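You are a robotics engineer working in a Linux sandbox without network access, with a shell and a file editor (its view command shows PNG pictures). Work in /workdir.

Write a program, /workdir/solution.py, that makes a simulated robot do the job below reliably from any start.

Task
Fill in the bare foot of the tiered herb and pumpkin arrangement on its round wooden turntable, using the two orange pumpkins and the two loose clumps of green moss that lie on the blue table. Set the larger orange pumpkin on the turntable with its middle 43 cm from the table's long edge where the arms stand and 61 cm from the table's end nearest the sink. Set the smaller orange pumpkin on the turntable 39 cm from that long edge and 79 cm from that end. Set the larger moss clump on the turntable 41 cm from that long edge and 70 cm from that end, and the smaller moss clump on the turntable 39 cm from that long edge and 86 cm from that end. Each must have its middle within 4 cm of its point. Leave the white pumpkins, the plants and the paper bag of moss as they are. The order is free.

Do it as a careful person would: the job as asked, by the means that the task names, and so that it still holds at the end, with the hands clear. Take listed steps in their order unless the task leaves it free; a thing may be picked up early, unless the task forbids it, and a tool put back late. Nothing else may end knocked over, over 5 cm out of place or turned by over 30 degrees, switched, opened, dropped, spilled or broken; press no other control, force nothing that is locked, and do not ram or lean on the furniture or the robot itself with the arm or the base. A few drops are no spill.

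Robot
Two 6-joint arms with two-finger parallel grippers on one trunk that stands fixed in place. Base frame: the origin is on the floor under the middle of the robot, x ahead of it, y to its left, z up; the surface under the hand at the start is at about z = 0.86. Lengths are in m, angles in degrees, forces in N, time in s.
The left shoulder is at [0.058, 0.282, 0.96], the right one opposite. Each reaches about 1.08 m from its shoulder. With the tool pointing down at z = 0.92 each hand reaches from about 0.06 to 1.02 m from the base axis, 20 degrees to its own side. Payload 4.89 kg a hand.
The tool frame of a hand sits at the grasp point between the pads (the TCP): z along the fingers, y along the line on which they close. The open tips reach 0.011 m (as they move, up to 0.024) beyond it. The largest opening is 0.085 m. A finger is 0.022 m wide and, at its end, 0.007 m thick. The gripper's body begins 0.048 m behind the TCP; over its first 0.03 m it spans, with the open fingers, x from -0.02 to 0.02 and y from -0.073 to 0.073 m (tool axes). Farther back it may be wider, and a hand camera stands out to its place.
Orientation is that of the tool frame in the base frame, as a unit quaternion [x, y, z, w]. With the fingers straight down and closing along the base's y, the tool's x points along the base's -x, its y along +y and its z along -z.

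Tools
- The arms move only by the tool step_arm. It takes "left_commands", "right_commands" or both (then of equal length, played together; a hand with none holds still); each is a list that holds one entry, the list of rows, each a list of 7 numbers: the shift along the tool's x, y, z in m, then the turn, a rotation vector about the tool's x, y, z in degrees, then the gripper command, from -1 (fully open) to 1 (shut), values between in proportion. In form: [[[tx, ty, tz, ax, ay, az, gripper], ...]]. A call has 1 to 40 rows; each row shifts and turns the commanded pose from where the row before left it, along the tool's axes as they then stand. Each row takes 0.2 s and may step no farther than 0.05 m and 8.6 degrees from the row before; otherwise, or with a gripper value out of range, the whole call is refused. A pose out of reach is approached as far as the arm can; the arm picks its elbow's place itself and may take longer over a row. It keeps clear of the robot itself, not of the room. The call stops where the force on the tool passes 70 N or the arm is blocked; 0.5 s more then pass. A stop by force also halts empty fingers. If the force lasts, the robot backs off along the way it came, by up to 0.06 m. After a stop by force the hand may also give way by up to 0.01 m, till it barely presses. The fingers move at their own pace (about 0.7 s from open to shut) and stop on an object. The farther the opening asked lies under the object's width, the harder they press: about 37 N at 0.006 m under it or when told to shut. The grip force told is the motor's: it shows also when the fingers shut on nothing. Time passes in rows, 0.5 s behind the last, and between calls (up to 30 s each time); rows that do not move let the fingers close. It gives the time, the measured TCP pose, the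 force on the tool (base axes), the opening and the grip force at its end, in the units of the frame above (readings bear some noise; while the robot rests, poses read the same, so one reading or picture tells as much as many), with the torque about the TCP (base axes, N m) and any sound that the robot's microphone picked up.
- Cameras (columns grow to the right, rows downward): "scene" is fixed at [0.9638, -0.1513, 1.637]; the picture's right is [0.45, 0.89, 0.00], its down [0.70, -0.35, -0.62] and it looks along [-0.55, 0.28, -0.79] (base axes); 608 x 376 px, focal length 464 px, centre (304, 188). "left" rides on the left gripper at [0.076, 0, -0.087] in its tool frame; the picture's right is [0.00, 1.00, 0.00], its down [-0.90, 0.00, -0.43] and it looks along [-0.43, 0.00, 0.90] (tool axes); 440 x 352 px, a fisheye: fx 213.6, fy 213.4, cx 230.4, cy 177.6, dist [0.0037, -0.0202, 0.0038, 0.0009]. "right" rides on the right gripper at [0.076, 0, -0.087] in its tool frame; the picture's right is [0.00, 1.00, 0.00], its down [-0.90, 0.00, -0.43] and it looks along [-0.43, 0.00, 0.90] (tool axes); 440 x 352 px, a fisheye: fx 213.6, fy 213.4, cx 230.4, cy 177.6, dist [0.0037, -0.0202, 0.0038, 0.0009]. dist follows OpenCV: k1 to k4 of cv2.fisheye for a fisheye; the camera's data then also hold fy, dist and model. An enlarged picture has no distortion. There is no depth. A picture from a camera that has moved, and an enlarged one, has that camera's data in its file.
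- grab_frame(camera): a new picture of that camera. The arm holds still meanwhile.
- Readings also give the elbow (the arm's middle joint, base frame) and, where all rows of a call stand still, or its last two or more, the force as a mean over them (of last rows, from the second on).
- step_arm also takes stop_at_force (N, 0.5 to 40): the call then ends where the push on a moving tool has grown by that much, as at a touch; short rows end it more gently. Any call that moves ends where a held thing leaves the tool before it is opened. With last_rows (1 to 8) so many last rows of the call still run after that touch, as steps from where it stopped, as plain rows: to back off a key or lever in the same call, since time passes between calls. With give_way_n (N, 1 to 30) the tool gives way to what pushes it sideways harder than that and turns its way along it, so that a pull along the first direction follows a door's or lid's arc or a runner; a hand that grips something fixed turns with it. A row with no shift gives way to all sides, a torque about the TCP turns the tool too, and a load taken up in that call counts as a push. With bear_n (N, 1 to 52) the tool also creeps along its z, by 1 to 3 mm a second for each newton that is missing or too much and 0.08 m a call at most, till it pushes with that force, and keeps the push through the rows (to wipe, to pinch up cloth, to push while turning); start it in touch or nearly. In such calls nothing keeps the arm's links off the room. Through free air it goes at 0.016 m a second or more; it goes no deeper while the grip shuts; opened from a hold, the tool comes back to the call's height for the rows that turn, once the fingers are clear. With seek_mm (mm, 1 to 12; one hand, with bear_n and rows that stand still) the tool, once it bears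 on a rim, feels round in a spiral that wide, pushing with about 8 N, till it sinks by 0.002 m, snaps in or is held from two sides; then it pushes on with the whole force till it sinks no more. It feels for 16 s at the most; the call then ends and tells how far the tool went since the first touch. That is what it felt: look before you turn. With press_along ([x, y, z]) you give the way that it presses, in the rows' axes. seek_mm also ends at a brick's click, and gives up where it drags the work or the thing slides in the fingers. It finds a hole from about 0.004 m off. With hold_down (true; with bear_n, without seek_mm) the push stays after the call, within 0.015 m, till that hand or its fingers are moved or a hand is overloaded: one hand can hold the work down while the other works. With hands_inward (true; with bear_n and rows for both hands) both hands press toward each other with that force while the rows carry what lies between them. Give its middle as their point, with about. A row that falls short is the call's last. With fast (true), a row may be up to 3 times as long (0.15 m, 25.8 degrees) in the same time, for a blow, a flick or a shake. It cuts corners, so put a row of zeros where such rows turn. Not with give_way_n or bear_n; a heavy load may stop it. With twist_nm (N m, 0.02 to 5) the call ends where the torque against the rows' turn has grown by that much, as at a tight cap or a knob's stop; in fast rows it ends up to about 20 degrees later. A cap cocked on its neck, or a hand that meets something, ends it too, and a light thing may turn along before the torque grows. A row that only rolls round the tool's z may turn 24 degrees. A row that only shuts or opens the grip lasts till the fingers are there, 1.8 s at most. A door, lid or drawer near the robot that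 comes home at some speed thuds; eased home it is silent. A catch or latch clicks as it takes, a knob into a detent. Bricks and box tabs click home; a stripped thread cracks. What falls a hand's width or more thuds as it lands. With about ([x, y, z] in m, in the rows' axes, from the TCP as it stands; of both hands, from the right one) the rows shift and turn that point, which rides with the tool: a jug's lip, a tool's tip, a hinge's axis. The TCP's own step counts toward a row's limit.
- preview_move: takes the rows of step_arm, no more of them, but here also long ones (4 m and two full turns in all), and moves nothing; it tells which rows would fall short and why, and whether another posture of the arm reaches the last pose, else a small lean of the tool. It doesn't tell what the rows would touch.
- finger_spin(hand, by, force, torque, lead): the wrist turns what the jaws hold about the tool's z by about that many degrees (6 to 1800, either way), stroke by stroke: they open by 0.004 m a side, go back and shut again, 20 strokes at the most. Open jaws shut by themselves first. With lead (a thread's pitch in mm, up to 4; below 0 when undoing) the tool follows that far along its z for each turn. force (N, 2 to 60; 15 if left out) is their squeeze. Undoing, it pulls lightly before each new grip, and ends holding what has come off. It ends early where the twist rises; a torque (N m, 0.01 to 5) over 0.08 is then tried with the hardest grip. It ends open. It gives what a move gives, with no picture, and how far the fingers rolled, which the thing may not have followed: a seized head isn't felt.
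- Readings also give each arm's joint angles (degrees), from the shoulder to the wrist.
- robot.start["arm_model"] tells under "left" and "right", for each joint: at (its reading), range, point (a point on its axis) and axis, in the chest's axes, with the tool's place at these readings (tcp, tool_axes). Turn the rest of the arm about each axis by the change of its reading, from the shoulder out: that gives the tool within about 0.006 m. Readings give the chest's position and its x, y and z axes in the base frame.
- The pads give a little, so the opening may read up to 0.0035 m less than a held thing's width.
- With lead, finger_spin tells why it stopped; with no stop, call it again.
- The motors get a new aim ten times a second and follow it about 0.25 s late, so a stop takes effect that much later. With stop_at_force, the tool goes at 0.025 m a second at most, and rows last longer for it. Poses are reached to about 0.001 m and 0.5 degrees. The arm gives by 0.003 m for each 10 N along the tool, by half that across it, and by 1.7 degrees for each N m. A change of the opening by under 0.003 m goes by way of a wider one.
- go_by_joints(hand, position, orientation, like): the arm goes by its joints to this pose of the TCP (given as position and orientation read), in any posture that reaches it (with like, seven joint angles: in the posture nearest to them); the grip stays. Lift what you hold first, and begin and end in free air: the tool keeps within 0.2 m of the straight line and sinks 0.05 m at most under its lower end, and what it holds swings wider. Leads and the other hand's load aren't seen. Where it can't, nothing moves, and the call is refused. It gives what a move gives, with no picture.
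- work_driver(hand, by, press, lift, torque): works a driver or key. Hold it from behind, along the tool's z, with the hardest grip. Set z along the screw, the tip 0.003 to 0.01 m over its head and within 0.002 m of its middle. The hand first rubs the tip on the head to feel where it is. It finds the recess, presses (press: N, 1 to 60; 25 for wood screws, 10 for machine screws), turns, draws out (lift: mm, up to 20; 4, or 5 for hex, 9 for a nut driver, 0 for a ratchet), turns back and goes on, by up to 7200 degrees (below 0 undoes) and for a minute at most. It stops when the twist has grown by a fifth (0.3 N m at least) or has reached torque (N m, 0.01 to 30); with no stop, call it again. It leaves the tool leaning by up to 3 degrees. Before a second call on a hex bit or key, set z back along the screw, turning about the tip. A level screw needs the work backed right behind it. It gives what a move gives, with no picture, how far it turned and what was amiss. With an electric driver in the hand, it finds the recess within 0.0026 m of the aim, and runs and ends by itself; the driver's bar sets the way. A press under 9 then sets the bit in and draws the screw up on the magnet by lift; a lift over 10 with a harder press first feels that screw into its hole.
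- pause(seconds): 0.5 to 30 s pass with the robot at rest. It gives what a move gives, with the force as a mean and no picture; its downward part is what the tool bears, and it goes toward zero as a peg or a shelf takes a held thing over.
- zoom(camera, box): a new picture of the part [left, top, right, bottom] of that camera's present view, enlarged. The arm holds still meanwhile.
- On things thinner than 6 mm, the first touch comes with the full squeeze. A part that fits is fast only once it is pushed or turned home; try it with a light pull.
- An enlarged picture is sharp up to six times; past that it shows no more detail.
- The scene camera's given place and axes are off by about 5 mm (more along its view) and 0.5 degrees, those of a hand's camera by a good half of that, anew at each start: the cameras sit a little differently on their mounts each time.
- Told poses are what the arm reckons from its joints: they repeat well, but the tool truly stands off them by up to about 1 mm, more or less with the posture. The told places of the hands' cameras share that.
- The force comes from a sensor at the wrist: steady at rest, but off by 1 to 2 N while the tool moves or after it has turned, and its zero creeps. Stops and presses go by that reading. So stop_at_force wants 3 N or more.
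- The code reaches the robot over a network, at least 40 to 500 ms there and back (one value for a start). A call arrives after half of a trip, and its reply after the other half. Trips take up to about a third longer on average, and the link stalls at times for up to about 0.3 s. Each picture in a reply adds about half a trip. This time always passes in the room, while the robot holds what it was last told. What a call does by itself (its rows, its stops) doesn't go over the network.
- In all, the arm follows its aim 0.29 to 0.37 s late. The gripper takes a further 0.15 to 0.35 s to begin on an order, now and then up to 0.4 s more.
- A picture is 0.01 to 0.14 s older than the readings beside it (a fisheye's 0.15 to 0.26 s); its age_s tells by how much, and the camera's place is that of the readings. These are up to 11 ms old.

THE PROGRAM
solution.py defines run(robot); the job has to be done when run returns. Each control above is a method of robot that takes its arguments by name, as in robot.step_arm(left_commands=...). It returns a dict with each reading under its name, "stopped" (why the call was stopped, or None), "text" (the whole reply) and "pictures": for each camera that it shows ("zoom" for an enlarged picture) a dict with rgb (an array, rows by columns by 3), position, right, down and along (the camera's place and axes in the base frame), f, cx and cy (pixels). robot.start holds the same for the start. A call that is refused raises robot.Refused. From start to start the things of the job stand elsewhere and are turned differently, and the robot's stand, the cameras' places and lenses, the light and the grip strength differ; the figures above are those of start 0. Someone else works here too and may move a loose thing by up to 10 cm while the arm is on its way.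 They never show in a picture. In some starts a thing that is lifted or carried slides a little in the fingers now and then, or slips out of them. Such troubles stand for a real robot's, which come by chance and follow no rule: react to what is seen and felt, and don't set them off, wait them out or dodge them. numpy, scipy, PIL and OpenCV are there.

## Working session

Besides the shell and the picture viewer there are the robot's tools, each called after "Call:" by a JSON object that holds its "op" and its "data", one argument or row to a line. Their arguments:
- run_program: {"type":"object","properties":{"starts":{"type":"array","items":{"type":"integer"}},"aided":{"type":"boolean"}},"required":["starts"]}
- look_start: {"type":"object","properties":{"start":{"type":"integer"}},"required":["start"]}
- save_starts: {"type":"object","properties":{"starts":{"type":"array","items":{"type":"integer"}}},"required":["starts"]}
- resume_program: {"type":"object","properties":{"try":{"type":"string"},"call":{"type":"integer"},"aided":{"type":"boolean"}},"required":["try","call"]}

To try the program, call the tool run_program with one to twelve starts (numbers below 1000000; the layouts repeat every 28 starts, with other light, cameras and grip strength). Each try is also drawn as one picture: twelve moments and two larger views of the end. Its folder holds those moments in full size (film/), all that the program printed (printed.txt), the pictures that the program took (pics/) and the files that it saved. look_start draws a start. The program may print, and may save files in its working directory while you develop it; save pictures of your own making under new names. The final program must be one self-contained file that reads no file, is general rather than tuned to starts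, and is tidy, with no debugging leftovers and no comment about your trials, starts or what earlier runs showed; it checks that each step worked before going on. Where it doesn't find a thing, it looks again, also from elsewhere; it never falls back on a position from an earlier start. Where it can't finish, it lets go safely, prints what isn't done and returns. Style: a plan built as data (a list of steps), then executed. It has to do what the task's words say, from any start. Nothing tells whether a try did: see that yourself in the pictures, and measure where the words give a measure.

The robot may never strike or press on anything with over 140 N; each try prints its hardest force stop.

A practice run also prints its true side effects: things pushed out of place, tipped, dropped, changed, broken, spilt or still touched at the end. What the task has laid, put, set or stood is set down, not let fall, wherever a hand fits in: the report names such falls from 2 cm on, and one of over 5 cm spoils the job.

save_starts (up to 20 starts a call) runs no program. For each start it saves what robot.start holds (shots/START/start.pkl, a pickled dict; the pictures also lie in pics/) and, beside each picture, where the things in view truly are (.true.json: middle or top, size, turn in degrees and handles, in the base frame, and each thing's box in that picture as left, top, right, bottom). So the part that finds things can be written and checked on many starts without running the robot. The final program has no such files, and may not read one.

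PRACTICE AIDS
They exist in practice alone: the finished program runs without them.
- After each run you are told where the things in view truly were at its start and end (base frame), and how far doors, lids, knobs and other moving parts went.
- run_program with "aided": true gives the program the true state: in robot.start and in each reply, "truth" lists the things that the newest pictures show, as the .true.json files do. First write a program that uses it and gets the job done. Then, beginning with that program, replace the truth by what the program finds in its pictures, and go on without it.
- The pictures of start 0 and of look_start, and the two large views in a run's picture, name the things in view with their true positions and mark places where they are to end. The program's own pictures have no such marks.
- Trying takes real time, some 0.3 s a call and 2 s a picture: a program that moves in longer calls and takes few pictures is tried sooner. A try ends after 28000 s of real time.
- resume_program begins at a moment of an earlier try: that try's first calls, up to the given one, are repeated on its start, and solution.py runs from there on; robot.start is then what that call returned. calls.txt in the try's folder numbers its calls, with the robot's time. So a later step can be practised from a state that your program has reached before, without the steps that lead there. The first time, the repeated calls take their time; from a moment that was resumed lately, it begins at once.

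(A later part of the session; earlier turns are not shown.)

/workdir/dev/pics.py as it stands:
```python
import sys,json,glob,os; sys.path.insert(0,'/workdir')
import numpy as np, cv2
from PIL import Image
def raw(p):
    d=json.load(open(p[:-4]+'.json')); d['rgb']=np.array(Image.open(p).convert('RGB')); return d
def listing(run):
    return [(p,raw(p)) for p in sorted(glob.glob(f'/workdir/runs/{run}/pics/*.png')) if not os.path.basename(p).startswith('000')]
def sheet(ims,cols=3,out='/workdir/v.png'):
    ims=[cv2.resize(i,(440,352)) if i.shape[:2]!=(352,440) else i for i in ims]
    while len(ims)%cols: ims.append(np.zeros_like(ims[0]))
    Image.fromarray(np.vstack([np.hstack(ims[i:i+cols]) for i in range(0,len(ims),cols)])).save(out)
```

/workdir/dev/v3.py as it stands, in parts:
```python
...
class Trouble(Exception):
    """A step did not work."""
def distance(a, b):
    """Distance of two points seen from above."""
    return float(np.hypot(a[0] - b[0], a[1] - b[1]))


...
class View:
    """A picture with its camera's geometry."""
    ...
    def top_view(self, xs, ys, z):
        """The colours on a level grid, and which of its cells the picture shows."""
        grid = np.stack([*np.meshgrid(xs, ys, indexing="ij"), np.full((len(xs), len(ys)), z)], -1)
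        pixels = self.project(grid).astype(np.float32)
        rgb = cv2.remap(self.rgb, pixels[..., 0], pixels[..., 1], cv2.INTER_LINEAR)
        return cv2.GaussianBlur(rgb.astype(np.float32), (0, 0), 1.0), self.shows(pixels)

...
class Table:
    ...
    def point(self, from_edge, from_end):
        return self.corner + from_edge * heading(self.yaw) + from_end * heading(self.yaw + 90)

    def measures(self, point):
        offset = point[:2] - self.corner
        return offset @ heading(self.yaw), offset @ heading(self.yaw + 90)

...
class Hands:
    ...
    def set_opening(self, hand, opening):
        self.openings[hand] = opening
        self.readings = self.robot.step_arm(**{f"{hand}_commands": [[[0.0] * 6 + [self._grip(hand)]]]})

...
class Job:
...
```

Call:
{"op": "run_program", "data": {
  "starts": [103,108,119,130,117]
}}

```text
start 103: the program ran to its end; ended at 192 s after 137 calls; force stops 0; side effects: none; picture: runs/016_start103/film.png
truly, at the start (base frame, m): mini pumpkin middle [0.512, 0.001, 0.891], turned -90.0 degrees; turntable front top [0.675, 0.17, 0.91], turned -90.0 degrees; mini pumpkin middle [0.393, 0.275, 0.888], turned -42.0 degrees; moss clump middle [0.569, -0.16, 0.874]; moss clump middle [0.479, 0.45, 0.87]; sage sprig middle [0.836, 0.364, 1.16], turned to -0.1 degrees (shut 0.0, open 80.0); oregano sprig middle [0.86, 0.407, 1.052], turned to 0.0 degrees (shut 0.0, open 80.0); sage sprig middle [0.85, 0.351, 1.212], turned to -0.1 degrees (shut 0.0, open 80.0); wire vine sprig middle [0.813, 0.311, 1.029], turned to 0.0 degrees (shut 0.0, open 80.0); wire vine sprig middle [0.85, 0.336, 1.086], turned to 0.0 degrees (shut 0.0, open 80.0); nursery pot middle [0.733, 0.517, 0.906], turned -178.0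 degrees; oregano sprig middle [0.859, 0.421, 1.036], turned to 0.0 degrees (shut 0.0, open 80.0); oregano sprig middle [0.855, 0.436, 1.022], turned to -0.0 degrees (shut 0.0, open 80.0); oregano sprig middle [0.879, 0.425, 1.093], turned to -0.1 degrees (shut 0.0, open 80.0); marjoram sprig middle [0.859, 0.339, 1.174], turned to -0.0 degrees (shut 0.0, open 80.0); wire vine sprig middle [0.822, 0.314, 1.032], turned to 0.0 degrees (shut 0.0, open 80.0)
truly, at the end (base frame, m): mini pumpkin middle [0.702, 0.056, 0.941], turned -86.0 degrees; turntable front top [0.675, 0.17, 0.91], turned -90.0 degrees; mini pumpkin middle [0.662, 0.237, 0.938], turned -63.0 degrees; moss clump middle [0.675, 0.146, 0.924]; moss clump middle [0.66, 0.304, 0.92]; ball of twine middle [0.63, 0.72, 0.895], turned -90.0 degrees; mini pumpkin middle [0.611, -0.46, 0.893], turned -166.0 degrees
truly, parts that move: sage sprig turns from 0 (shut) to 80 (open) degrees: -0.1 at the start, -0.1 to -0.1 on the way, -0.1 at the end; oregano sprig turns from 0 (shut) to 80 (open) degrees: 0 at the start, -0.1 to 0 on the way, 0 at the end; sage sprig turns from 0 (shut) to 80 (open) degrees: -0.1 at the start, -0.1 to -0.1 on the way, -0.1 at the end; wire vine sprig turns from 0 (shut) to 80 (open) degrees: 0 at the start, 0 to 0 on the way, 0 at the end; wire vine sprig turns from 0 (shut) to 80 (open) degrees: 0 at the start, 0 to 0 on the way, 0 at the end; oregano sprig turns from 0 (shut) to 80 (open) degrees: 0 at the start, 0 to 0 on the way, 0 at the end; oregano sprig turns from 0 (shut) to 80 (open) degrees: -0 at the start, -0 to -0 on the way, 0 at the end; marjoram sprig turns from 0 (shut) to 80 (open) degrees: -0 at the start, -0 to -0 on the way, 0 at the end
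The smaller orange pumpkin: it slipped out of the fingers.
Done: the larger moss clump is 0.4 cm from its point.
Done: the smaller moss clump is 0.2 cm from its point.
Done: the larger orange pumpkin is 0.2 cm from its point.
Done: the smaller orange pumpkin is 0.2 cm from its point.

start 108: the program ran to its end; ended at 158 s after 117 calls; force stops 0; side effects: none; picture: runs/016_start108/film.png
truly, at the start (base frame, m): mini pumpkin middle [0.503, -0.148, 0.891], turned 0.0 degrees; turntable front top [0.675, 0.12, 0.91], turned -90.0 degrees; mini pumpkin middle [0.457, 0.209, 0.888], turned 54.0 degrees; moss clump middle [0.569, -0.21, 0.874]; moss clump middle [0.479, 0.4, 0.87]; nursery pot middle [0.733, 0.467, 0.906], turned -178.0 degrees; wire vine sprig middle [0.813, 0.261, 1.029], turned to 0.0 degrees (shut 0.0, open 80.0); wire vine sprig middle [0.822, 0.264, 1.032], turned to 0.0 degrees (shut 0.0, open 80.0); oregano sprig middle [0.86, 0.358, 1.052], turned to 0.0 degrees (shut 0.0, open 80.0); wire vine sprig middle [0.776, 0.247, 0.962], turned to 0.0 degrees (shut 0.0, open 80.0); wire vine sprig middle [0.824, 0.272, 1.01], turned to 0.0 degrees (shut 0.0, open 80.0); oregano sprig middle [0.855, 0.386, 1.022], turned to -0.0 degrees (shut 0.0, open 80.0); wire vine sprig middle [0.827, 0.259, 1.028], turned to -0.0 degrees (shut 0.0, open 80.0); wire vine sprig middle [0.825, 0.291, 0.995], turned to 0.0 degrees (shut 0.0, open 80.0); wire vine sprig middle [0.849, 0.246, 1.124], turned to 0.0 degrees (shut 0.0, open 80.0); wire vine sprig middle [0.858, 0.271, 1.083], turned to 0.0 degrees (shut 0.0, open 80.0)
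truly, at the end (base frame, m): mini pumpkin middle [0.698, 0.0, 0.941], turned 0.0 degrees; turntable front top [0.675, 0.119, 0.91], turned -90.0 degrees; mini pumpkin middle [0.663, 0.181, 0.938], turned 54.0 degrees; moss clump middle [0.679, 0.09, 0.924]; moss clump middle [0.661, 0.25, 0.92]; mini pumpkin middle [0.611, -0.51, 0.893], turned -166.0 degrees; ball of twine middle [0.63, 0.67, 0.895], turned -90.0 degrees
truly, parts that move: wire vine sprig turns from 0 (shut) to 80 (open) degrees: 0 at the start, 0 to 0 on the way, 0 at the end; wire vine sprig turns from 0 (shut) to 80 (open) degrees: 0 at the start, 0 to 0 on the way, 0 at the end; oregano sprig turns from 0 (shut) to 80 (open) degrees: 0 at the start, 0 to 0 on the way, 0 at the end; wire vine sprig turns from 0 (shut) to 80 (open) degrees: 0 at the start, 0 to 0 on the way, 0 at the end; wire vine sprig turns from 0 (shut) to 80 (open) degrees: 0 at the start, 0 to 0 on the way, 0 at the end; oregano sprig turns from 0 (shut) to 80 (open) degrees: -0 at the start, -0 to -0 on the way, 0 at the end; wire vine sprig turns from 0 (shut) to 80 (open) degrees: -0 at the start, -0 to -0 on the way, -0 at the end; wire vine sprig turns from 0 (shut) to 80 (open) degrees: 0 at the start, 0 to 0 on the way, 0 at the end
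Done: the larger moss clump is 0.2 cm from its point.
Done: the smaller moss clump is 0.7 cm from its point.
Done: the larger orange pumpkin is 0.3 cm from its point.
Done: the smaller orange pumpkin is 0.3 cm from its point.

start 119: the program ran to its end; ended at 145 s after 112 calls; force stops 0; side effects: none; picture: runs/016_start119/film.png
truly, at the start (base frame, m): mini pumpkin middle [0.508, 0.051, 0.891], turned -90.0 degrees; turntable front top [0.625, 0.22, 0.91], turned -90.0 degrees; mini pumpkin middle [0.434, 0.324, 0.888], turned -38.0 degrees; moss clump middle [0.519, -0.11, 0.874]; moss clump middle [0.429, 0.5, 0.87]; mini pumpkin middle [0.61, -0.24, 0.893], turned -27.0 degrees; wire vine sprig middle [0.726, 0.347, 0.962], turned to 0.0 degrees (shut 0.0, open 80.0); wire vine sprig middle [0.763, 0.361, 1.029], turned to 0.0 degrees (shut 0.0, open 80.0); wire vine sprig middle [0.741, 0.263, 1.017], turned to 0.0 degrees (shut 0.0, open 80.0); wire vine sprig middle [0.772, 0.364, 1.032], turned to 0.0 degrees (shut 0.0, open 80.0); mini pumpkin middle [0.79, 0.066, 0.941], turned -90.0 degrees; wire vine sprig middle [0.777, 0.359, 1.028], turned to -0.0 degrees (shut 0.0, open 80.0); wire vine sprig middle [0.774, 0.372, 1.01], turned to 0.0 degrees (shut 0.0, open 80.0); sage sprig middle [0.786, 0.414, 1.16], turned to -0.1 degrees (shut 0.0, open 80.0); wire vine sprig middle [0.772, 0.35, 0.998], turned to 0.0 degrees (shut 0.0, open 80.0); mini pumpkin middle [0.73, 0.296, 0.942], turned -82.0 degrees
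truly, at the end (base frame, m): mini pumpkin middle [0.653, 0.099, 0.941], turned -88.0 degrees; turntable front top [0.625, 0.22, 0.91], turned -90.0 degrees; mini pumpkin middle [0.613, 0.28, 0.938], turned -38.0 degrees; moss clump middle [0.628, 0.189, 0.924]; moss clump middle [0.611, 0.348, 0.92]; ball of twine middle [0.58, 0.77, 0.895], turned -90.0 degrees; mini pumpkin middle [0.561, -0.41, 0.893], turned -166.0 degrees; nursery pot middle [0.683, 0.567, 0.906], turned -178.0 degrees
truly, parts that move: wire vine sprig turns from 0 (shut) to 80 (open) degrees: 0 at the start, 0 to 0 on the way, 0 at the end; wire vine sprig turns from 0 (shut) to 80 (open) degrees: 0 at the start, 0 to 0 on the way, 0 at the end; wire vine sprig turns from 0 (shut) to 80 (open) degrees: 0 at the start, 0 to 0 on the way, 0 at the end; wire vine sprig turns from 0 (shut) to 80 (open) degrees: 0 at the start, 0 to 0 on the way, 0 at the end; wire vine sprig turns from 0 (shut) to 80 (open) degrees: -0 at the start, -0 to -0 on the way, 0 at the end; wire vine sprig turns from 0 (shut) to 80 (open) degrees: 0 at the start, 0 to 0 on the way, 0 at the end; sage sprig turns from 0 (shut) to 80 (open) degrees: -0.1 at the start, -0.1 to 0 on the way, -0.1 at the end; wire vine sprig turns from 0 (shut) to 80 (open) degrees: 0 at the start, 0 to 0 on the way, 0 at the end
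Done: the larger moss clump is 0.1 cm from its point.
Done: the smaller moss clump is 0.6 cm from its point.
Done: the larger orange pumpkin is 0.4 cm from its point.
Done: the smaller orange pumpkin is 0.4 cm from its point.

start 130: the program ran to its end; ended at 178 s after 122 calls; force stops 0; side effects: none; picture: runs/016_start130/film.png
truly, at the start (base frame, m): mini pumpkin middle [0.397, -0.185, 0.891], turned 176.0 degrees; turntable front top [0.625, 0.12, 0.91], turned -90.0 degrees; mini pumpkin middle [0.26, 0.226, 0.888], turned -107.0 degrees; moss clump middle [0.519, -0.21, 0.874]; moss clump middle [0.429, 0.4, 0.87]; sage sprig middle [0.786, 0.314, 1.16], turned to -0.1 degrees (shut 0.0, open 80.0); oregano sprig middle [0.81, 0.358, 1.052], turned to 0.0 degrees (shut 0.0, open 80.0); wire vine sprig middle [0.8, 0.287, 1.086], turned to 0.0 degrees (shut 0.0, open 80.0); oregano sprig middle [0.808, 0.372, 1.036], turned to 0.0 degrees (shut 0.0, open 80.0); oregano sprig middle [0.829, 0.376, 1.093], turned to -0.1 degrees (shut 0.0, open 80.0); oregano sprig middle [0.805, 0.386, 1.022], turned to -0.0 degrees (shut 0.0, open 80.0); wire vine sprig middle [0.763, 0.261, 1.029], turned to 0.0 degrees (shut 0.0, open 80.0); wire vine sprig middle [0.772, 0.264, 1.032], turned to 0.0 degrees (shut 0.0, open 80.0); oregano sprig middle [0.82, 0.378, 1.04], turned to 0.0 degrees (shut 0.0, open 80.0); oregano sprig middle [0.831, 0.393, 1.058], turned to -0.0 degrees (shut 0.0, open 80.0); marjoram sprig middle [0.809, 0.29, 1.174], turned to -0.0 degrees (shut 0.0, open 80.0)
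truly, at the end (base frame, m): mini pumpkin middle [0.645, -0.002, 0.941], turned 178.0 degrees; turntable front top [0.625, 0.12, 0.91], turned -90.0 degrees; mini pumpkin middle [0.611, 0.178, 0.938], turned -107.0 degrees; moss clump middle [0.626, 0.086, 0.924]; moss clump middle [0.611, 0.247, 0.92]; mini pumpkin middle [0.561, -0.51, 0.893], turned -166.0 degrees; ball of twine middle [0.58, 0.67, 0.895], turned -90.0 degrees; oregano cutting middle [0.571, 0.82, 0.868], turned -90.0 degrees
truly, parts that move: sage sprig turns from 0 (shut) to 80 (open) degrees: -0.1 at the start, -0.1 to 0 on the way, -0.1 at the end; oregano sprig turns from 0 (shut) to 80 (open) degrees: 0 at the start, -0.1 to 0 on the way, 0 at the end; wire vine sprig turns from 0 (shut) to 80 (open) degrees: 0 at the start, 0 to 0 on the way, 0 at the end; oregano sprig turns from 0 (shut) to 80 (open) degrees: 0 at the start, 0 to 0 on the way, 0 at the end; oregano sprig turns from 0 (shut) to 80 (open) degrees: -0 at the start, -0 to -0 on the way, 0 at the end; wire vine sprig turns from 0 (shut) to 80 (open) degrees: 0 at the start, 0 to 0 on the way, 0 at the end; wire vine sprig turns from 0 (shut) to 80 (open) degrees: 0 at the start, 0 to 0 on the way, 0 at the end; oregano sprig turns from 0 (shut) to 80 (open) degrees: 0 at the start, 0 to 0 on the way, 0 at the end
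Done: the larger moss clump is 0.4 cm from its point.
Done: the smaller moss clump is 0.2 cm from its point.
Done: the larger orange pumpkin is 0.6 cm from its point.
Done: the smaller orange pumpkin is 0.0 cm from its point.

start 117: the program ran to its end; ended at 150 s after 114 calls; force stops 0; side effects: none; picture: runs/016_start117/film.png
truly, at the start (base frame, m): mini pumpkin middle [0.403, 0.07, 0.891], turned -95.0 degrees; turntable front top [0.675, 0.17, 0.91], turned -90.0 degrees; mini pumpkin middle [0.307, 0.281, 0.888], turned -11.0 degrees; moss clump middle [0.569, -0.16, 0.874]; moss clump middle [0.479, 0.45, 0.87]; sage sprig middle [0.836, 0.364, 1.16], turned to -0.1 degrees (shut 0.0, open 80.0); sage sprig middle [0.85, 0.351, 1.212], turned to -0.1 degrees (shut 0.0, open 80.0); nursery pot middle [0.733, 0.517, 0.906], turned -178.0 degrees; wire vine sprig middle [0.813, 0.311, 1.029], turned to 0.0 degrees (shut 0.0, open 80.0); wire vine sprig middle [0.776, 0.297, 0.962], turned to 0.0 degrees (shut 0.0, open 80.0); marjoram sprig middle [0.859, 0.34, 1.174], turned to -0.0 degrees (shut 0.0, open 80.0); wire vine sprig middle [0.822, 0.314, 1.032], turned to 0.0 degrees (shut 0.0, open 80.0); wire vine sprig middle [0.85, 0.337, 1.086], turned to 0.0 degrees (shut 0.0, open 80.0); wire vine sprig middle [0.849, 0.296, 1.124], turned to 0.0 degrees (shut 0.0, open 80.0); wire vine sprig middle [0.827, 0.309, 1.028], turned to -0.0 degrees (shut 0.0, open 80.0)
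truly, at the end (base frame, m): mini pumpkin middle [0.702, 0.049, 0.941], turned -95.0 degrees; turntable front top [0.675, 0.17, 0.91], turned -90.0 degrees; mini pumpkin middle [0.663, 0.229, 0.938], turned -14.0 degrees; moss clump middle [0.677, 0.138, 0.924]; moss clump middle [0.662, 0.298, 0.92]; mini pumpkin middle [0.611, -0.46, 0.893], turned -166.0 degrees; ball of twine middle [0.63, 0.72, 0.895], turned -90.0 degrees
truly, parts that move: sage sprig turns from 0 (shut) to 80 (open) degrees: -0.1 at the start, -0.1 to -0.1 on the way, -0.1 at the end; sage sprig turns from 0 (shut) to 80 (open) degrees: -0.1 at the start, -0.1 to -0.1 on the way, -0.1 at the end; wire vine sprig turns from 0 (shut) to 80 (open) degrees: 0 at the start, 0 to 0 on the way, 0 at the end; wire vine sprig turns from 0 (shut) to 80 (open) degrees: 0 at the start, 0 to 0 on the way, 0 at the end; marjoram sprig turns from 0 (shut) to 80 (open) degrees: -0 at the start, -0 to -0 on the way, 0 at the end; wire vine sprig turns from 0 (shut) to 80 (open) degrees: 0 at the start, 0 to 0 on the way, 0 at the end; wire vine sprig turns from 0 (shut) to 80 (open) degrees: 0 at the start, 0 to 0 on the way, 0 at the end; wire vine sprig turns from 0 (shut) to 80 (open) degrees: 0 at the start, 0 to 0 on the way, 0 at the end
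Done: the larger moss clump is 0.4 cm from its point.
Done: the smaller moss clump is 0.6 cm from its point.
Done: the larger orange pumpkin is 0.2 cm from its point.
Done: the smaller orange pumpkin is 0.4 cm from its point.
```

```bash
cd /workdir; cmp dev/v3.py solution.py && echo same; for d in runs/016_*; do echo == $d; grep -E "share" $d/dbg.txt | awk '{printf "%s ",$2}'; echo; grep -E "grip|touch|heights|inspect" $d/dbg.txt | cut -c1-100; done; echo; sed -n '/smaller orange pumpkin .* yaw/,$p' runs/016_start103/dbg.txt | cut -c1-130
```

```text
same
== runs/016_start103
1.0 1.0 1.0 1.0 1.0 0.97 1.0 1.0 0.0 
  heights left [0.05884069020651339, 0.04956811883659897] [0.0736 0.0723]
  grip 0.8872 0.0241 3.9 [0.3, -0.4, 0.4]
  touch -0.0033 0.0241 3.9 [-0.1, 0.2, 1.9]
  grip 0.887 0.0152 2.1 [0.5, -0.2, 0.2]
  touch -0.0026 0.0156 1.7 [0.4, 0.1, 1.6]
  grip 0.8823 0.0709 35.0 [0.0, 0.4, 0.1]
  touch 0.0067 0.0705 34.3 [0.0, 0.5, 1.4]
  grip 0.8821 0.0712 34.8 [-0.3, -0.1, 3.3]
  grip 0.882 0.0728 34.9 [-1.0, -0.2, 0.7]
  touch 0.0001 0.0728 34.9 [0.5, 0.4, 1.7]
  inspect []
== runs/016_start108
1.0 1.0 1.0 1.0 0.87 0.95 0.97 0.9 
  heights left [0.06050081983348259, 0.05225952932372175] [0.0733 0.0722]
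  grip 0.8868 0.0239 3.3 [-0.7, -0.6, 0.5]
  touch -0.0027 0.0239 3.2 [-0.2, -0.3, 1.2]
  grip 0.8868 0.0161 1.9 [-0.1, 0.1, 0.0]
  touch -0.0027 0.0161 2.0 [-0.3, -0.2, 1.6]
  grip 0.8815 0.0715 26.2 [0.4, -0.6, -0.2]
  touch -0.0003 0.0715 25.9 [0.6, -0.1, 0.2]
  grip 0.8824 0.0725 25.7 [-0.3, -0.3, -0.4]
  touch 0.0003 0.0725 25.7 [0.2, 0.0, 0.8]
  inspect []
== runs/016_start117
1.0 1.0 1.0 1.0 1.0 1.0 1.0 1.0 
  heights left [0.058452227024626574, 0.04868743709163929] [0.073 0.072]
  grip 0.8871 0.024 3.7 [0.2, -0.1, 0.4]
  touch -0.0024 0.024 3.8 [0.0, -0.1, 1.3]
  grip 0.8877 0.0176 2.0 [-0.1, 0.0, -0.3]
  touch -0.003 0.0176 2.0 [-0.2, 0.1, 1.9]
  grip 0.8822 0.0708 20.7 [0.1, 0.2, 0.7]
  touch 0.0001 0.0708 20.6 [0.2, -0.6, 0.8]
  grip 0.8823 0.07 20.4 [0.0, 0.0, -0.3]
  touch 0.0006 0.07 20.8 [0.4, 0.0, 1.9]
  inspect []
== runs/016_start119
1.0 1.0 1.0 1.0 0.87 0.9 1.0 1.0 
  heights left [0.05961394286925134, 0.04900613996376293] [0.0729 0.0716]
  grip 0.8868 0.0231 3.3 [0.0, -0.7, 0.6]
  touch -0.0027 0.0231 3.9 [-0.2, -0.4, 0.8]
  grip 0.887 0.0151 2.4 [-0.2, 0.5, -0.1]
  touch -0.0029 0.0151 2.5 [0.6, -0.1, 1.7]
  grip 0.8824 0.0707 28.7 [-0.5, 0.4, 2.0]
  touch 0.0028 0.0705 26.8 [0.6, 0.2, 0.9]
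  grip 0.8818 0.0715 28.8 [-0.7, 0.4, 2.7]
  touch -0.0004 0.0715 28.8 [0.5, 0.1, 0.3]
  inspect []
== runs/016_start130
1.0 1.0 1.0 1.0 0.95 1.0 1.0 1.0 
  heights left [0.06087485082512358, 0.05429920098516642] [0.0734 0.0724]
  grip 0.8866 0.022 4.5 [-0.4, -0.2, 0.8]
  touch -0.0028 0.022 4.4 [0.3, 0.5, 1.1]
  grip 0.8874 0.0172 2.2 [-0.1, -0.3, 0.1]
  touch -0.0025 0.0172 1.9 [0.5, -0.1, 1.4]
  grip 0.8828 0.0716 40.2 [-0.2, 0.1, 2.8]
  touch 0.0013 0.0716 39.6 [0.0, -0.2, 0.6]
  grip 0.8829 0.0744 40.6 [-0.2, 0.4, -0.1]
  touch 0.0006 0.0744 40.5 [-0.1, 0.1, 1.3]
  inspect []

  smaller orange pumpkin left yaw 0 t 138.8
  hover [0.3868 0.2737 0.886 ]
  grip 0.8821 0.0712 34.8 [-0.3, -0.1, 3.3]
  carry [0.387 0.274 0.961] 0.0712 34.5 152.2 None
  carry [0.544 0.234 0.963] 0.0 25.4 154.8 stopped in row 7 (left hand): the held thing left the tool; the commanded pose is now t
  share 0.0
  locate left [0.4684 0.244  0.886 ] {0.86: 0.0031, 0.91: 0.0187} [0.0692 0.0714]
  locate left [0.4669 0.2439 0.886 ] {0.86: 0.0019, 0.91: 0.0174} [0.0685 0.0722]
  smaller orange pumpkin left yaw 0 t 165.3
  hover [0.464  0.2447 0.886 ]
  grip 0.882 0.0728 34.9 [-1.0, -0.2, 0.7]
  carry [0.464 0.244 0.962] 0.0728 34.5 177.8 None
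  carry [0.545 0.234 0.962] 0.0728 34.8 179.5 None
  carry [0.655 0.236 0.962] 0.0728 34.7 181.3 None
  touch 0.0001 0.0728 34.9 [0.5, 0.4, 1.7]
  placed [0.6555 0.2358 0.936 ] [0.0006 0.0006] [0.0689 0.0728]
  inspect []
```

```bash
cd /workdir; python3 - <<'E'
import sys; sys.path.insert(0,'/workdir/dev')
from pics import *
import v3 as S
L=listing('016_start117')
p,d=L[-1]; v=S.View(d)
xs=np.arange(0.25,1.05,0.00125); ys=np.arange(0.85,-0.65,-0.00125)
rgb,sh=v.top_view(xs[::-1],ys,0.91)
im=np.ascontiguousarray(rgb.astype(np.uint8))
for x in np.arange(0.3,1.05,0.1):
    r=int((xs[-1]-x)/0.00125); cv2.line(im,(0,r),(im.shape[1],r),(255,0,0),1); cv2.putText(im,f'{x:.1f}',(2,r-2),0,.45,(255,255,0))
for y in np.arange(-0.6,0.85,0.1):
    c=int((ys[0]-y)/0.00125); cv2.line(im,(c,0),(c,im.shape[0]),(255,0,0),1); cv2.putText(im,f'{y:.1f}',(c+2,12),0,.45,(255,255,0))
Image.fromarray(im).save('v.png')
E
```

```text
(no output)
```

View /workdir/v.png

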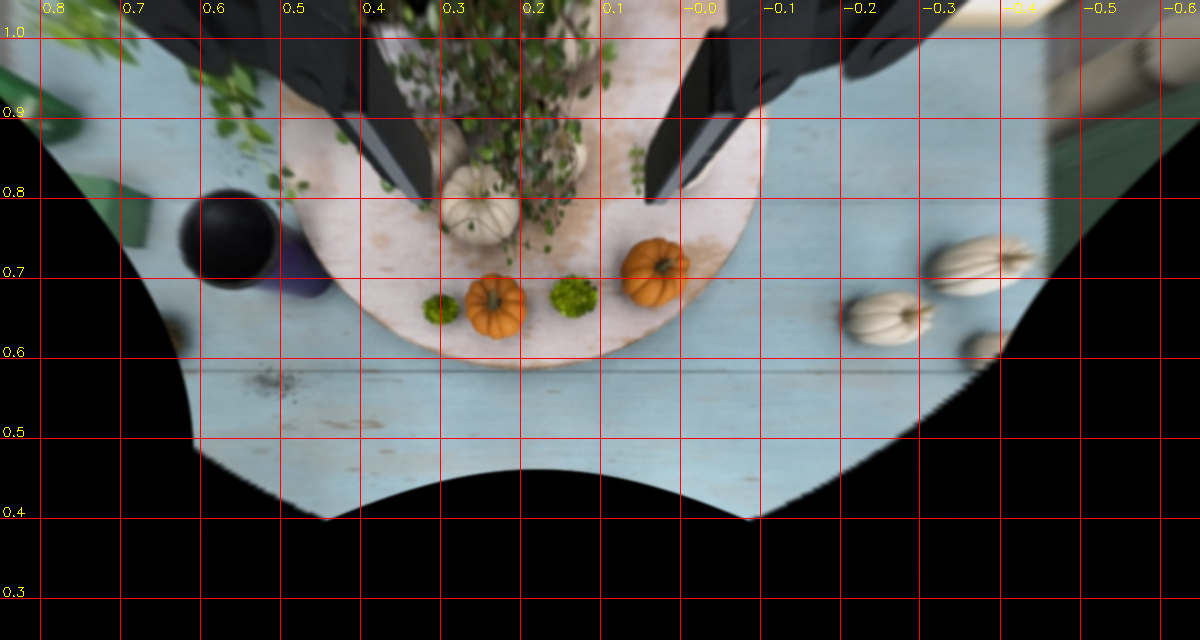

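```bash
cd /workdir; cat > dev/rimtest.py <<'E'

# ---- throwaway test: let each thing go over the rim once
import random
_carry=Job.carry
_done=set()
def carry(self,hand,thing,point,yaw):
    if thing.goal is not None and distance(point,thing.goal)<1e-6 and id(thing) not in _done:
        _done.add(id(thing))
        e,n=self.table.measures(np.array(thing.goal))
        rim=0.625-np.sqrt(0.09-(n-0.75)**2)
        off=random.choice((-0.028,-0.02,-0.012,-0.004))*(0.55 if thing.kind.soft else 1)
        _carry(self,hand,thing,self.table.point(rim+off,n),yaw)
        o=self.hands.openings[hand]
        self.hands.set_opening(hand,0.085); self.hands.robot.pause(seconds=1.0); self.hands.set_opening(hand,o)
        print('TEST drop',thing.kind.name,round(off,3))
        raise Trouble("test drop")
    _carry(self,hand,thing,point,yaw)
Job.carry=carry
E
cat dev/v3.py dev/rimtest.py > solution.py
```

```text
(no output)
```

Call:
{"op": "run_program", "data": {
  "starts": [140,141,142,147]
}}

```text
start 140: the program ran to its end; ended at 377 s after 264 calls; force stops 0; side effects: stock pumpkin tipped; stock pumpkin was dropped, not set down; mini pumpkin was let fall 8 cm into its place; picture: runs/017_start140/film.png
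truly, at the start (base frame, m): mini pumpkin middle [0.454, -0.044, 0.891], turned 176.0 degrees; turntable front top [0.675, 0.12, 0.91], turned -90.0 degrees; mini pumpkin middle [0.403, 0.204, 0.888], turned -115.0 degrees; moss clump middle [0.569, -0.21, 0.874]; moss clump middle [0.479, 0.4, 0.87]; sage sprig middle [0.836, 0.314, 1.16], turned to -0.1 degrees (shut 0.0, open 80.0); sage sprig middle [0.85, 0.301, 1.212], turned to -0.1 degrees (shut 0.0, open 80.0); wire vine sprig middle [0.813, 0.261, 1.029], turned to 0.0 degrees (shut 0.0, open 80.0); marjoram sprig middle [0.859, 0.29, 1.174], turned to -0.0 degrees (shut 0.0, open 80.0); wire vine sprig middle [0.849, 0.246, 1.124], turned to 0.0 degrees (shut 0.0, open 80.0); wire vine sprig middle [0.822, 0.264, 1.032], turned to 0.0 degrees (shut 0.0, open 80.0); wire vine sprig middle [0.791, 0.163, 1.017], turned to 0.0 degrees (shut 0.0, open 80.0); wire vine sprig middle [0.776, 0.247, 0.962], turned to 0.0 degrees (shut 0.0, open 80.0); wire vine sprig middle [0.855, 0.235, 1.13], turned to -0.0 degrees (shut 0.0, open 80.0); wire vine sprig middle [0.85, 0.287, 1.086], turned to 0.0 degrees (shut 0.0, open 80.0); wire vine sprig middle [0.855, 0.239, 1.107], turned to -0.0 degrees (shut 0.0, open 80.0)
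truly, at the end (base frame, m): mini pumpkin middle [0.591, -0.006, 0.895], turned 179.0 degrees; turntable front top [0.675, 0.12, 0.91], turned -90.0 degrees; mini pumpkin middle [0.659, 0.176, 0.932], turned -24.0 degrees; moss clump middle [0.68, 0.084, 0.924]; moss clump middle [0.658, 0.246, 0.92]; mini pumpkin middle [0.611, -0.51, 0.893], turned -166.0 degrees; ball of twine middle [0.63, 0.67, 0.895], turned -90.0 degrees
truly, parts that move: sage sprig turns from 0 (shut) to 80 (open) degrees: -0.1 at the start, -0.1 to -0.1 on the way, -0.1 at the end; sage sprig turns from 0 (shut) to 80 (open) degrees: -0.1 at the start, -0.1 to -0.1 on the way, -0.1 at the end; wire vine sprig turns from 0 (shut) to 80 (open) degrees: 0 at the start, 0 to 0 on the way, 0 at the end; marjoram sprig turns from 0 (shut) to 80 (open) degrees: -0 at the start, -0 to -0 on the way, 0 at the end; wire vine sprig turns from 0 (shut) to 80 (open) degrees: 0 at the start, 0 to 0 on the way, -0 at the end; wire vine sprig turns from 0 (shut) to 80 (open) degrees: 0 at the start, 0 to 0 on the way, 0 at the end; wire vine sprig turns from 0 (shut) to 80 (open) degrees: 0 at the start, 0 to 0 on the way, 0 at the end; wire vine sprig turns from 0 (shut) to 80 (open) degrees: 0 at the start, 0 to 0 on the way, 0 at the end
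TEST drop moss clump -0.007
The larger moss clump: test drop.
TEST drop moss clump -0.002
The smaller moss clump: test drop.
TEST drop orange pumpkin -0.004
The larger orange pumpkin: test drop.
The larger orange pumpkin: it is not between the fingers.
The larger orange pumpkin: it is not between the fingers.
The larger orange pumpkin: it is not between the fingers.
The larger orange pumpkin: it is not between the fingers.
The larger orange pumpkin: it is not between the fingers.
Step 'put' failed: the larger orange pumpkin could not be set at its point.
TEST drop orange pumpkin -0.028
The smaller orange pumpkin: test drop.
Done: the larger moss clump is 0.5 cm from its point.
Done: the smaller moss clump is 0.4 cm from its point.
Not done: the larger orange pumpkin is not at its point on the turntable.
Done: the smaller orange pumpkin is 0.3 cm from its point.

start 141: the program ran to its end; ended at 306 s after 258 calls; force stops 0; side effects: stock pumpkin tipped; picture: runs/017_start141/film.png
truly, at the start (base frame, m): mini pumpkin middle [0.385, -0.197, 0.891], turned 85.0 degrees; turntable front top [0.675, 0.12, 0.91], turned -90.0 degrees; mini pumpkin middle [0.301, 0.229, 0.888], turned -7.0 degrees; moss clump middle [0.569, -0.21, 0.874]; moss clump middle [0.479, 0.4, 0.87]; wire vine sprig middle [0.776, 0.247, 0.962], turned to 0.0 degrees (shut 0.0, open 80.0); wire vine sprig middle [0.813, 0.261, 1.029], turned to 0.0 degrees (shut 0.0, open 80.0); wire vine sprig middle [0.791, 0.163, 1.017], turned to 0.0 degrees (shut 0.0, open 80.0); wire vine sprig middle [0.822, 0.264, 1.032], turned to 0.0 degrees (shut 0.0, open 80.0); wire vine sprig middle [0.827, 0.259, 1.028], turned to -0.0 degrees (shut 0.0, open 80.0); wire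 vine sprig middle [0.823, 0.169, 1.062], turned to 0.0 degrees (shut 0.0, open 80.0); wire vine sprig middle [0.824, 0.272, 1.01], turned to 0.0 degrees (shut 0.0, open 80.0); wire vine sprig middle [0.838, 0.235, 1.048], turned to -0.0 degrees (shut 0.0, open 80.0); wire vine sprig middle [0.82, 0.163, 1.042], turned to 0.0 degrees (shut 0.0, open 80.0); mini pumpkin middle [0.779, 0.196, 0.942], turned -82.0 degrees; wire vine sprig middle [0.825, 0.291, 0.995], turned to 0.0 degrees (shut 0.0, open 80.0)
truly, at the end (base frame, m): mini pumpkin middle [0.697, -0.003, 0.941], turned 171.0 degrees; turntable front top [0.675, 0.12, 0.91], turned -90.0 degrees; mini pumpkin middle [0.657, 0.178, 0.933], turned 162.0 degrees; moss clump middle [0.678, 0.086, 0.924]; moss clump middle [0.659, 0.246, 0.92]; mini pumpkin middle [0.611, -0.51, 0.893], turned -166.0 degrees; ball of twine middle [0.63, 0.67, 0.895], turned -90.0 degrees
truly, parts that move: wire vine sprig turns from 0 (shut) to 80 (open) degrees: 0 at the start, 0 to 0 on the way, 0 at the end; wire vine sprig turns from 0 (shut) to 80 (open) degrees: 0 at the start, 0 to 0 on the way, 0 at the end; wire vine sprig turns from 0 (shut) to 80 (open) degrees: 0 at the start, 0 to 0 on the way, 0 at the end; wire vine sprig turns from 0 (shut) to 80 (open) degrees: 0 at the start, 0 to 0 on the way, 0 at the end; wire vine sprig turns from 0 (shut) to 80 (open) degrees: -0 at the start, -0 to -0 on the way, 0 at the end; wire vine sprig turns from 0 (shut) to 80 (open) degrees: 0 at the start, 0 to 0 on the way, 0 at the end; wire vine sprig turns from 0 (shut) to 80 (open) degrees: 0 at the start, 0 to 0 on the way, 0 at the end; wire vine sprig turns from 0 (shut) to 80 (open) degrees: -0 at the start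, -0 to -0 on the way, -0 at the end
TEST drop moss clump -0.002
The larger moss clump: test drop.
TEST drop moss clump -0.007
The smaller moss clump: test drop.
The larger orange pumpkin: it slipped out of the fingers.
TEST drop orange pumpkin -0.004
The larger orange pumpkin: test drop.
TEST drop orange pumpkin -0.004
The smaller orange pumpkin: test drop.
The smaller orange pumpkin: it slipped out of the fingers.
Done: the larger moss clump is 0.1 cm from its point.
Done: the smaller moss clump is 0.3 cm from its point.
Done: the larger orange pumpkin is 0.2 cm from its point.
Done: the smaller orange pumpkin is 0.0 cm from its point.

start 142: the program ran to its end; ended at 332 s after 270 calls; force stops 0; side effects: stock pumpkin tipped; picture: runs/017_start142/film.png
truly, at the start (base frame, m): mini pumpkin middle [0.588, 0.001, 0.891], turned -90.0 degrees; turntable front top [0.725, 0.17, 0.91], turned -90.0 degrees; mini pumpkin middle [0.53, 0.241, 0.888], turned 8.0 degrees; moss clump middle [0.619, -0.16, 0.874]; moss clump middle [0.529, 0.45, 0.87]; sage sprig middle [0.886, 0.364, 1.16], turned to -0.1 degrees (shut 0.0, open 80.0); sage sprig middle [0.9, 0.351, 1.212], turned to -0.1 degrees (shut 0.0, open 80.0); wire vine sprig middle [0.863, 0.311, 1.029], turned to 0.0 degrees (shut 0.0, open 80.0); marjoram sprig middle [0.909, 0.34, 1.174], turned to -0.0 degrees (shut 0.0, open 80.0); wire vine sprig middle [0.899, 0.296, 1.124], turned to 0.0 degrees (shut 0.0, open 80.0); wire vine sprig middle [0.872, 0.314, 1.032], turned to 0.0 degrees (shut 0.0, open 80.0); wire vine sprig middle [0.826, 0.297, 0.962], turned to 0.0 degrees (shut 0.0, open 80.0); wire vine sprig middle [0.9, 0.337, 1.086], turned to 0.0 degrees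 (shut 0.0, open 80.0); wire vine sprig middle [0.905, 0.285, 1.13], turned to -0.0 degrees (shut 0.0, open 80.0); wire vine sprig middle [0.877, 0.309, 1.028], turned to -0.0 degrees (shut 0.0, open 80.0); wire vine sprig middle [0.841, 0.213, 1.017], turned to 0.0 degrees (shut 0.0, open 80.0)
truly, at the end (base frame, m): mini pumpkin middle [0.741, 0.05, 0.937], turned -87.0 degrees; turntable front top [0.725, 0.17, 0.91], turned -90.0 degrees; mini pumpkin middle [0.711, 0.232, 0.938], turned 29.0 degrees; moss clump middle [0.724, 0.139, 0.924]; moss clump middle [0.697, 0.299, 0.923]; mini pumpkin middle [0.661, -0.46, 0.893], turned -166.0 degrees; ball of twine middle [0.68, 0.72, 0.895], turned -90.0 degrees
truly, parts that move: sage sprig turns from 0 (shut) to 80 (open) degrees: -0.1 at the start, -0.1 to -0.1 on the way, -0.1 at the end; sage sprig turns from 0 (shut) to 80 (open) degrees: -0.1 at the start, -0.1 to -0.1 on the way, -0.1 at the end; wire vine sprig turns from 0 (shut) to 80 (open) degrees: 0 at the start, 0 to 0 on the way, 0 at the end; marjoram sprig turns from 0 (shut) to 80 (open) degrees: -0 at the start, -0 to -0 on the way, 0 at the end; wire vine sprig turns from 0 (shut) to 80 (open) degrees: 0 at the start, 0 to 0 on the way, 0 at the end; wire vine sprig turns from 0 (shut) to 80 (open) degrees: 0 at the start, 0 to 0 on the way, 0 at the end; wire vine sprig turns from 0 (shut) to 80 (open) degrees: 0 at the start, 0 to 0 on the way, 0 at the end; wire vine sprig turns from 0 (shut) to 80 (open) degrees: 0 at the start, 0 to 0 on the way, 0 at the end
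TEST drop moss clump -0.015
The larger moss clump: test drop.
TEST drop moss clump -0.011
The smaller moss clump: test drop.
The larger orange pumpkin: it slipped out of the fingers.
TEST drop orange pumpkin -0.012
The larger orange pumpkin: test drop.
The smaller orange pumpkin: it slipped out of the fingers.
TEST drop orange pumpkin -0.02
The smaller orange pumpkin: test drop.
The smaller orange pumpkin: it is not between the fingers.
Done: the larger moss clump is 0.2 cm from its point.
Done: the smaller moss clump is 0.8 cm from its point.
Done: the larger orange pumpkin is 0.8 cm from its point.
Done: the smaller orange pumpkin is 0.6 cm from its point.

start 147: the program ran to its end; ended at 343 s after 267 calls; force stops 0; side effects: stock pumpkin tipped; stock pumpkin tipped; picture: runs/017_start147/film.png
truly, at the start (base frame, m): mini pumpkin middle [0.508, 0.051, 0.891], turned -90.0 degrees; turntable front top [0.625, 0.22, 0.91], turned -90.0 degrees; mini pumpkin middle [0.434, 0.324, 0.888], turned -38.0 degrees; moss clump middle [0.519, -0.11, 0.874]; moss clump middle [0.429, 0.5, 0.87]; sage sprig middle [0.786, 0.414, 1.16], turned to -0.1 degrees (shut 0.0, open 80.0); wire vine sprig middle [0.763, 0.361, 1.029], turned to 0.0 degrees (shut 0.0, open 80.0); wire vine sprig middle [0.741, 0.263, 1.017], turned to 0.0 degrees (shut 0.0, open 80.0); wire vine sprig middle [0.726, 0.347, 0.962], turned to 0.0 degrees (shut 0.0, open 80.0); wire vine sprig middle [0.772, 0.364, 1.032], turned to 0.0 degrees (shut 0.0, open 80.0); wire vine sprig middle [0.777, 0.359, 1.028], turned to -0.0 degrees (shut 0.0, open 80.0); wire vine sprig middle [0.773, 0.269, 1.062], turned to 0.0 degrees (shut 0.0, open 80.0); wire vine sprig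 middle [0.774, 0.372, 1.01], turned to 0.0 degrees (shut 0.0, open 80.0); wire vine sprig middle [0.77, 0.263, 1.042], turned to 0.0 degrees (shut 0.0, open 80.0); mini pumpkin middle [0.61, -0.24, 0.893], turned -27.0 degrees; wire vine sprig middle [0.779, 0.306, 1.017], turned to 0.0 degrees (shut 0.0, open 80.0)
truly, at the end (base frame, m): mini pumpkin middle [0.65, 0.1, 0.937], turned -84.0 degrees; turntable front top [0.625, 0.219, 0.91], turned -90.0 degrees; mini pumpkin middle [0.611, 0.277, 0.932], turned -163.0 degrees; moss clump middle [0.632, 0.189, 0.924]; moss clump middle [0.483, 0.325, 0.87]; ball of twine middle [0.58, 0.77, 0.895], turned -90.0 degrees; mini pumpkin middle [0.561, -0.41, 0.893], turned -166.0 degrees; nursery pot middle [0.683, 0.567, 0.906], turned -178.0 degrees
truly, parts that move: sage sprig turns from 0 (shut) to 80 (open) degrees: -0.1 at the start, -0.1 to 0 on the way, -0.1 at the end; wire vine sprig turns from 0 (shut) to 80 (open) degrees: 0 at the start, 0 to 0 on the way, 0 at the end; wire vine sprig turns from 0 (shut) to 80 (open) degrees: 0 at the start, 0 to 0 on the way, 0 at the end; wire vine sprig turns from 0 (shut) to 80 (open) degrees: 0 at the start, 0 to 0 on the way, 0 at the end; wire vine sprig turns from 0 (shut) to 80 (open) degrees: 0 at the start, 0 to 0 on the way, 0 at the end; wire vine sprig turns from 0 (shut) to 80 (open) degrees: -0 at the start, -0 to -0 on the way, -0 at the end; wire vine sprig turns from 0 (shut) to 80 (open) degrees: 0 at the start, 0 to 0 on the way, 0 at the end; wire vine sprig turns from 0 (shut) to 80 (open) degrees: 0 at the start, 0 to 0 on the way, 0 at the end
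TEST drop moss clump -0.015
The larger moss clump: test drop.
TEST drop moss clump -0.015
The smaller moss clump: test drop.
The smaller moss clump: it is not between the fingers.
The smaller moss clump: it is not between the fingers.
The smaller moss clump: it is not between the fingers.
The smaller moss clump: it is not between the fingers.
The smaller moss clump: it is not between the fingers.
Step 'put' failed: the smaller moss clump could not be set at its point.
TEST drop orange pumpkin -0.02
The larger orange pumpkin: test drop.
TEST drop orange pumpkin -0.02
The smaller orange pumpkin: test drop.
Done: the larger moss clump is 0.3 cm from its point.
Not done: the smaller moss clump is not at its point on the turntable.
Done: the larger orange pumpkin is 0.3 cm from its point.
Done: the smaller orange pumpkin is 0.2 cm from its point.
```

```bash
cd /workdir; cp dev/v3.py solution.py; sed -n '/larger orange pumpkin .* yaw/,$p' runs/017_start140/dbg.txt | cut -c1-110 | head -24; echo; sed -n '/smaller moss clump .* yaw/,$p' runs/017_start147/dbg.txt | cut -c1-110 | grep -v share | head -16; python3 - <<'E'
import sys; sys.path.insert(0,'/workdir/dev')
from pics import *
ims=[]
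def lows(run):
    L=listing(run); out=[]
    for i,(p,d) in enumerate(L):
        o=np.array(d['position'])
        if ('left' in p[-10:] or 'right' in p[-10:]) and o[2]<0.985: out.append((i,p,d))
    return L,out
L,o=lows('017_start140')
for i,p,d in o: print(p[-14:],np.round(d['position'],3),end=' | ')
k=[i for i,p,d in o if d['position'][0]>0.5 and abs(d['position'][1])<0.1 and d['position'][2]<0.972][0]
ims+=[L[k-2][1]['rgb'],L[k-1][1]['rgb'],L[k][1]['rgb']]
print()
L,o=lows('017_start147')
for i,p,d in o: print(p[-14:],np.round(d['position'],3),end=' | ')
k=[i for i,p,d in o if abs(d['position'][1]-0.325)<0.06 and d['position'][2]>0.972][0]
ims+=[L[k-2][1]['rgb'],L[k-1][1]['rgb'],L[k][1]['rgb']]
sheet(ims)
E
```

```text
  larger orange pumpkin right yaw 0 t 197.8
  hover [ 0.4559 -0.0432  0.886 ]
  grip 0.8824 0.072 40.4 [-0.2, -0.3, -1.2]
  carry [ 0.456 -0.043  0.962] 0.072 40.2 211.5 None
  carry [ 0.588 -0.004  0.962] 0.072 41.0 213.7 None
  carry [ 0.622 -0.003  0.962] 0.072 41.0 215.0 None
  share 0.0
  locate right [ 0.5932 -0.0062  0.886 ] {0.86: 0.0042, 0.91: 0.0123} [0.0723 0.0766]
  larger orange pumpkin right yaw 15 t 230.0
  hover [ 0.5995 -0.0036  0.886 ]
  locate right [ 0.5936 -0.0061  0.886 ] {0.86: 0.0044, 0.91: 0.0122} [0.0736 0.076 ]
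  larger orange pumpkin right yaw 15 t 245.4
  hover [ 0.5996 -0.0036  0.886 ]
  locate right [ 0.5936 -0.0059  0.886 ] {0.86: 0.004, 0.91: 0.0125} [0.0733 0.0765]
  larger orange pumpkin right yaw 15 t 260.7
  hover [ 0.5996 -0.0036  0.886 ]
  locate right [ 0.5936 -0.0058  0.886 ] {0.86: 0.0043, 0.91: 0.0121} [0.0735 0.076 ]
  larger orange pumpkin right yaw 15 t 276.1
  hover [ 0.5993 -0.0038  0.886 ]
  locate right [ 0.5938 -0.0057  0.886 ] {0.86: 0.0042, 0.91: 0.0123} [0.074  0.0759]
  larger orange pumpkin right yaw 15 t 291.3
  hover [ 0.5998 -0.0033  0.886 ]
  locate left [0.3997 0.2007 0.886 ] {0.86: 0.0009, 0.91: 0.0166} [0.0698 0.0725]
  smaller orange pumpkin left yaw 0 t 312.1

  smaller moss clump left yaw 0 t 111.8
  hover [0.4251 0.5019 0.873 ]
  grip 0.8874 0.016 1.9 [-0.3, 0.1, -0.1]
  carry [0.426 0.501 0.967] 0.016 2.0 124.8 None
  carry [0.498 0.349 0.967] 0.016 2.0 127.4 None
  carry [0.549 0.35  0.967] 0.016 1.5 129.4 None
  locate left [0.4845 0.3287 0.873 ] {0.86: 0.0036, 0.91: 0.0177} [0.0311 0.0369]
  locate left [0.4833 0.3272 0.873 ] {0.86: 0.0038, 0.91: 0.0183} [0.0296 0.0357]
  smaller moss clump left yaw 0 t 145.8
  hover [0.4835 0.3268 0.873 ]
  locate left [0.4835 0.3271 0.873 ] {0.86: 0.0045, 0.91: 0.0188} [0.0295 0.0363]
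  smaller moss clump left yaw 0 t 162.3
  hover [0.4839 0.3266 0.873 ]
  locate left [0.483  0.3276 0.873 ] {0.86: 0.0034, 0.91: 0.0181} [0.0295 0.0366]
  smaller moss clump left yaw 0 t 178.0
  hover [0.4833 0.3261 0.873 ]
/046_right.png [ 0.495 -0.211  0.975] | /048_right.png [ 0.495 -0.211  0.975] | s/082_left.png [0.405 0.075 0.974] | s/085_left.png [0.405 0.075 0.974] | s/110_left.png [0.4   0.398 0.974] | s/112_left.png [0.4   0.398 0.974] | s/144_left.png [0.455 0.252 0.973] | s/146_left.png [0.455 0.252 0.973] | /171_right.png [ 0.379 -0.043  0.969] | /196_right.png [ 0.525 -0.024  0.969] | /209_right.png [ 0.526 -0.024  0.969] | /222_right.png [ 0.526 -0.023  0.969] | /235_right.png [ 0.524 -0.024  0.969] | /248_right.png [ 0.525 -0.023  0.97 ] | s/262_left.png [0.322 0.202 0.969] | s/289_left.png [0.385 0.186 0.968] | 
/042_right.png [ 0.444 -0.108  0.973] | /044_right.png [ 0.444 -0.108  0.973] | s/084_left.png [0.305 0.158 0.974] | s/087_left.png [0.305 0.158 0.974] | s/112_left.png [0.349 0.502 0.974] | s/114_left.png [0.349 0.502 0.974] | s/145_left.png [0.407 0.327 0.973] | s/160_left.png [0.408 0.328 0.974] | s/174_left.png [0.407 0.325 0.974] | s/189_left.png [0.406 0.327 0.973] | s/203_left.png [0.407 0.327 0.973] | s/218_left.png [0.427 0.051 0.969] | s/245_left.png [0.38  0.081 0.969] | s/266_left.png [0.352 0.325 0.968] | s/292_left.png [0.364 0.262 0.968] | 
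```

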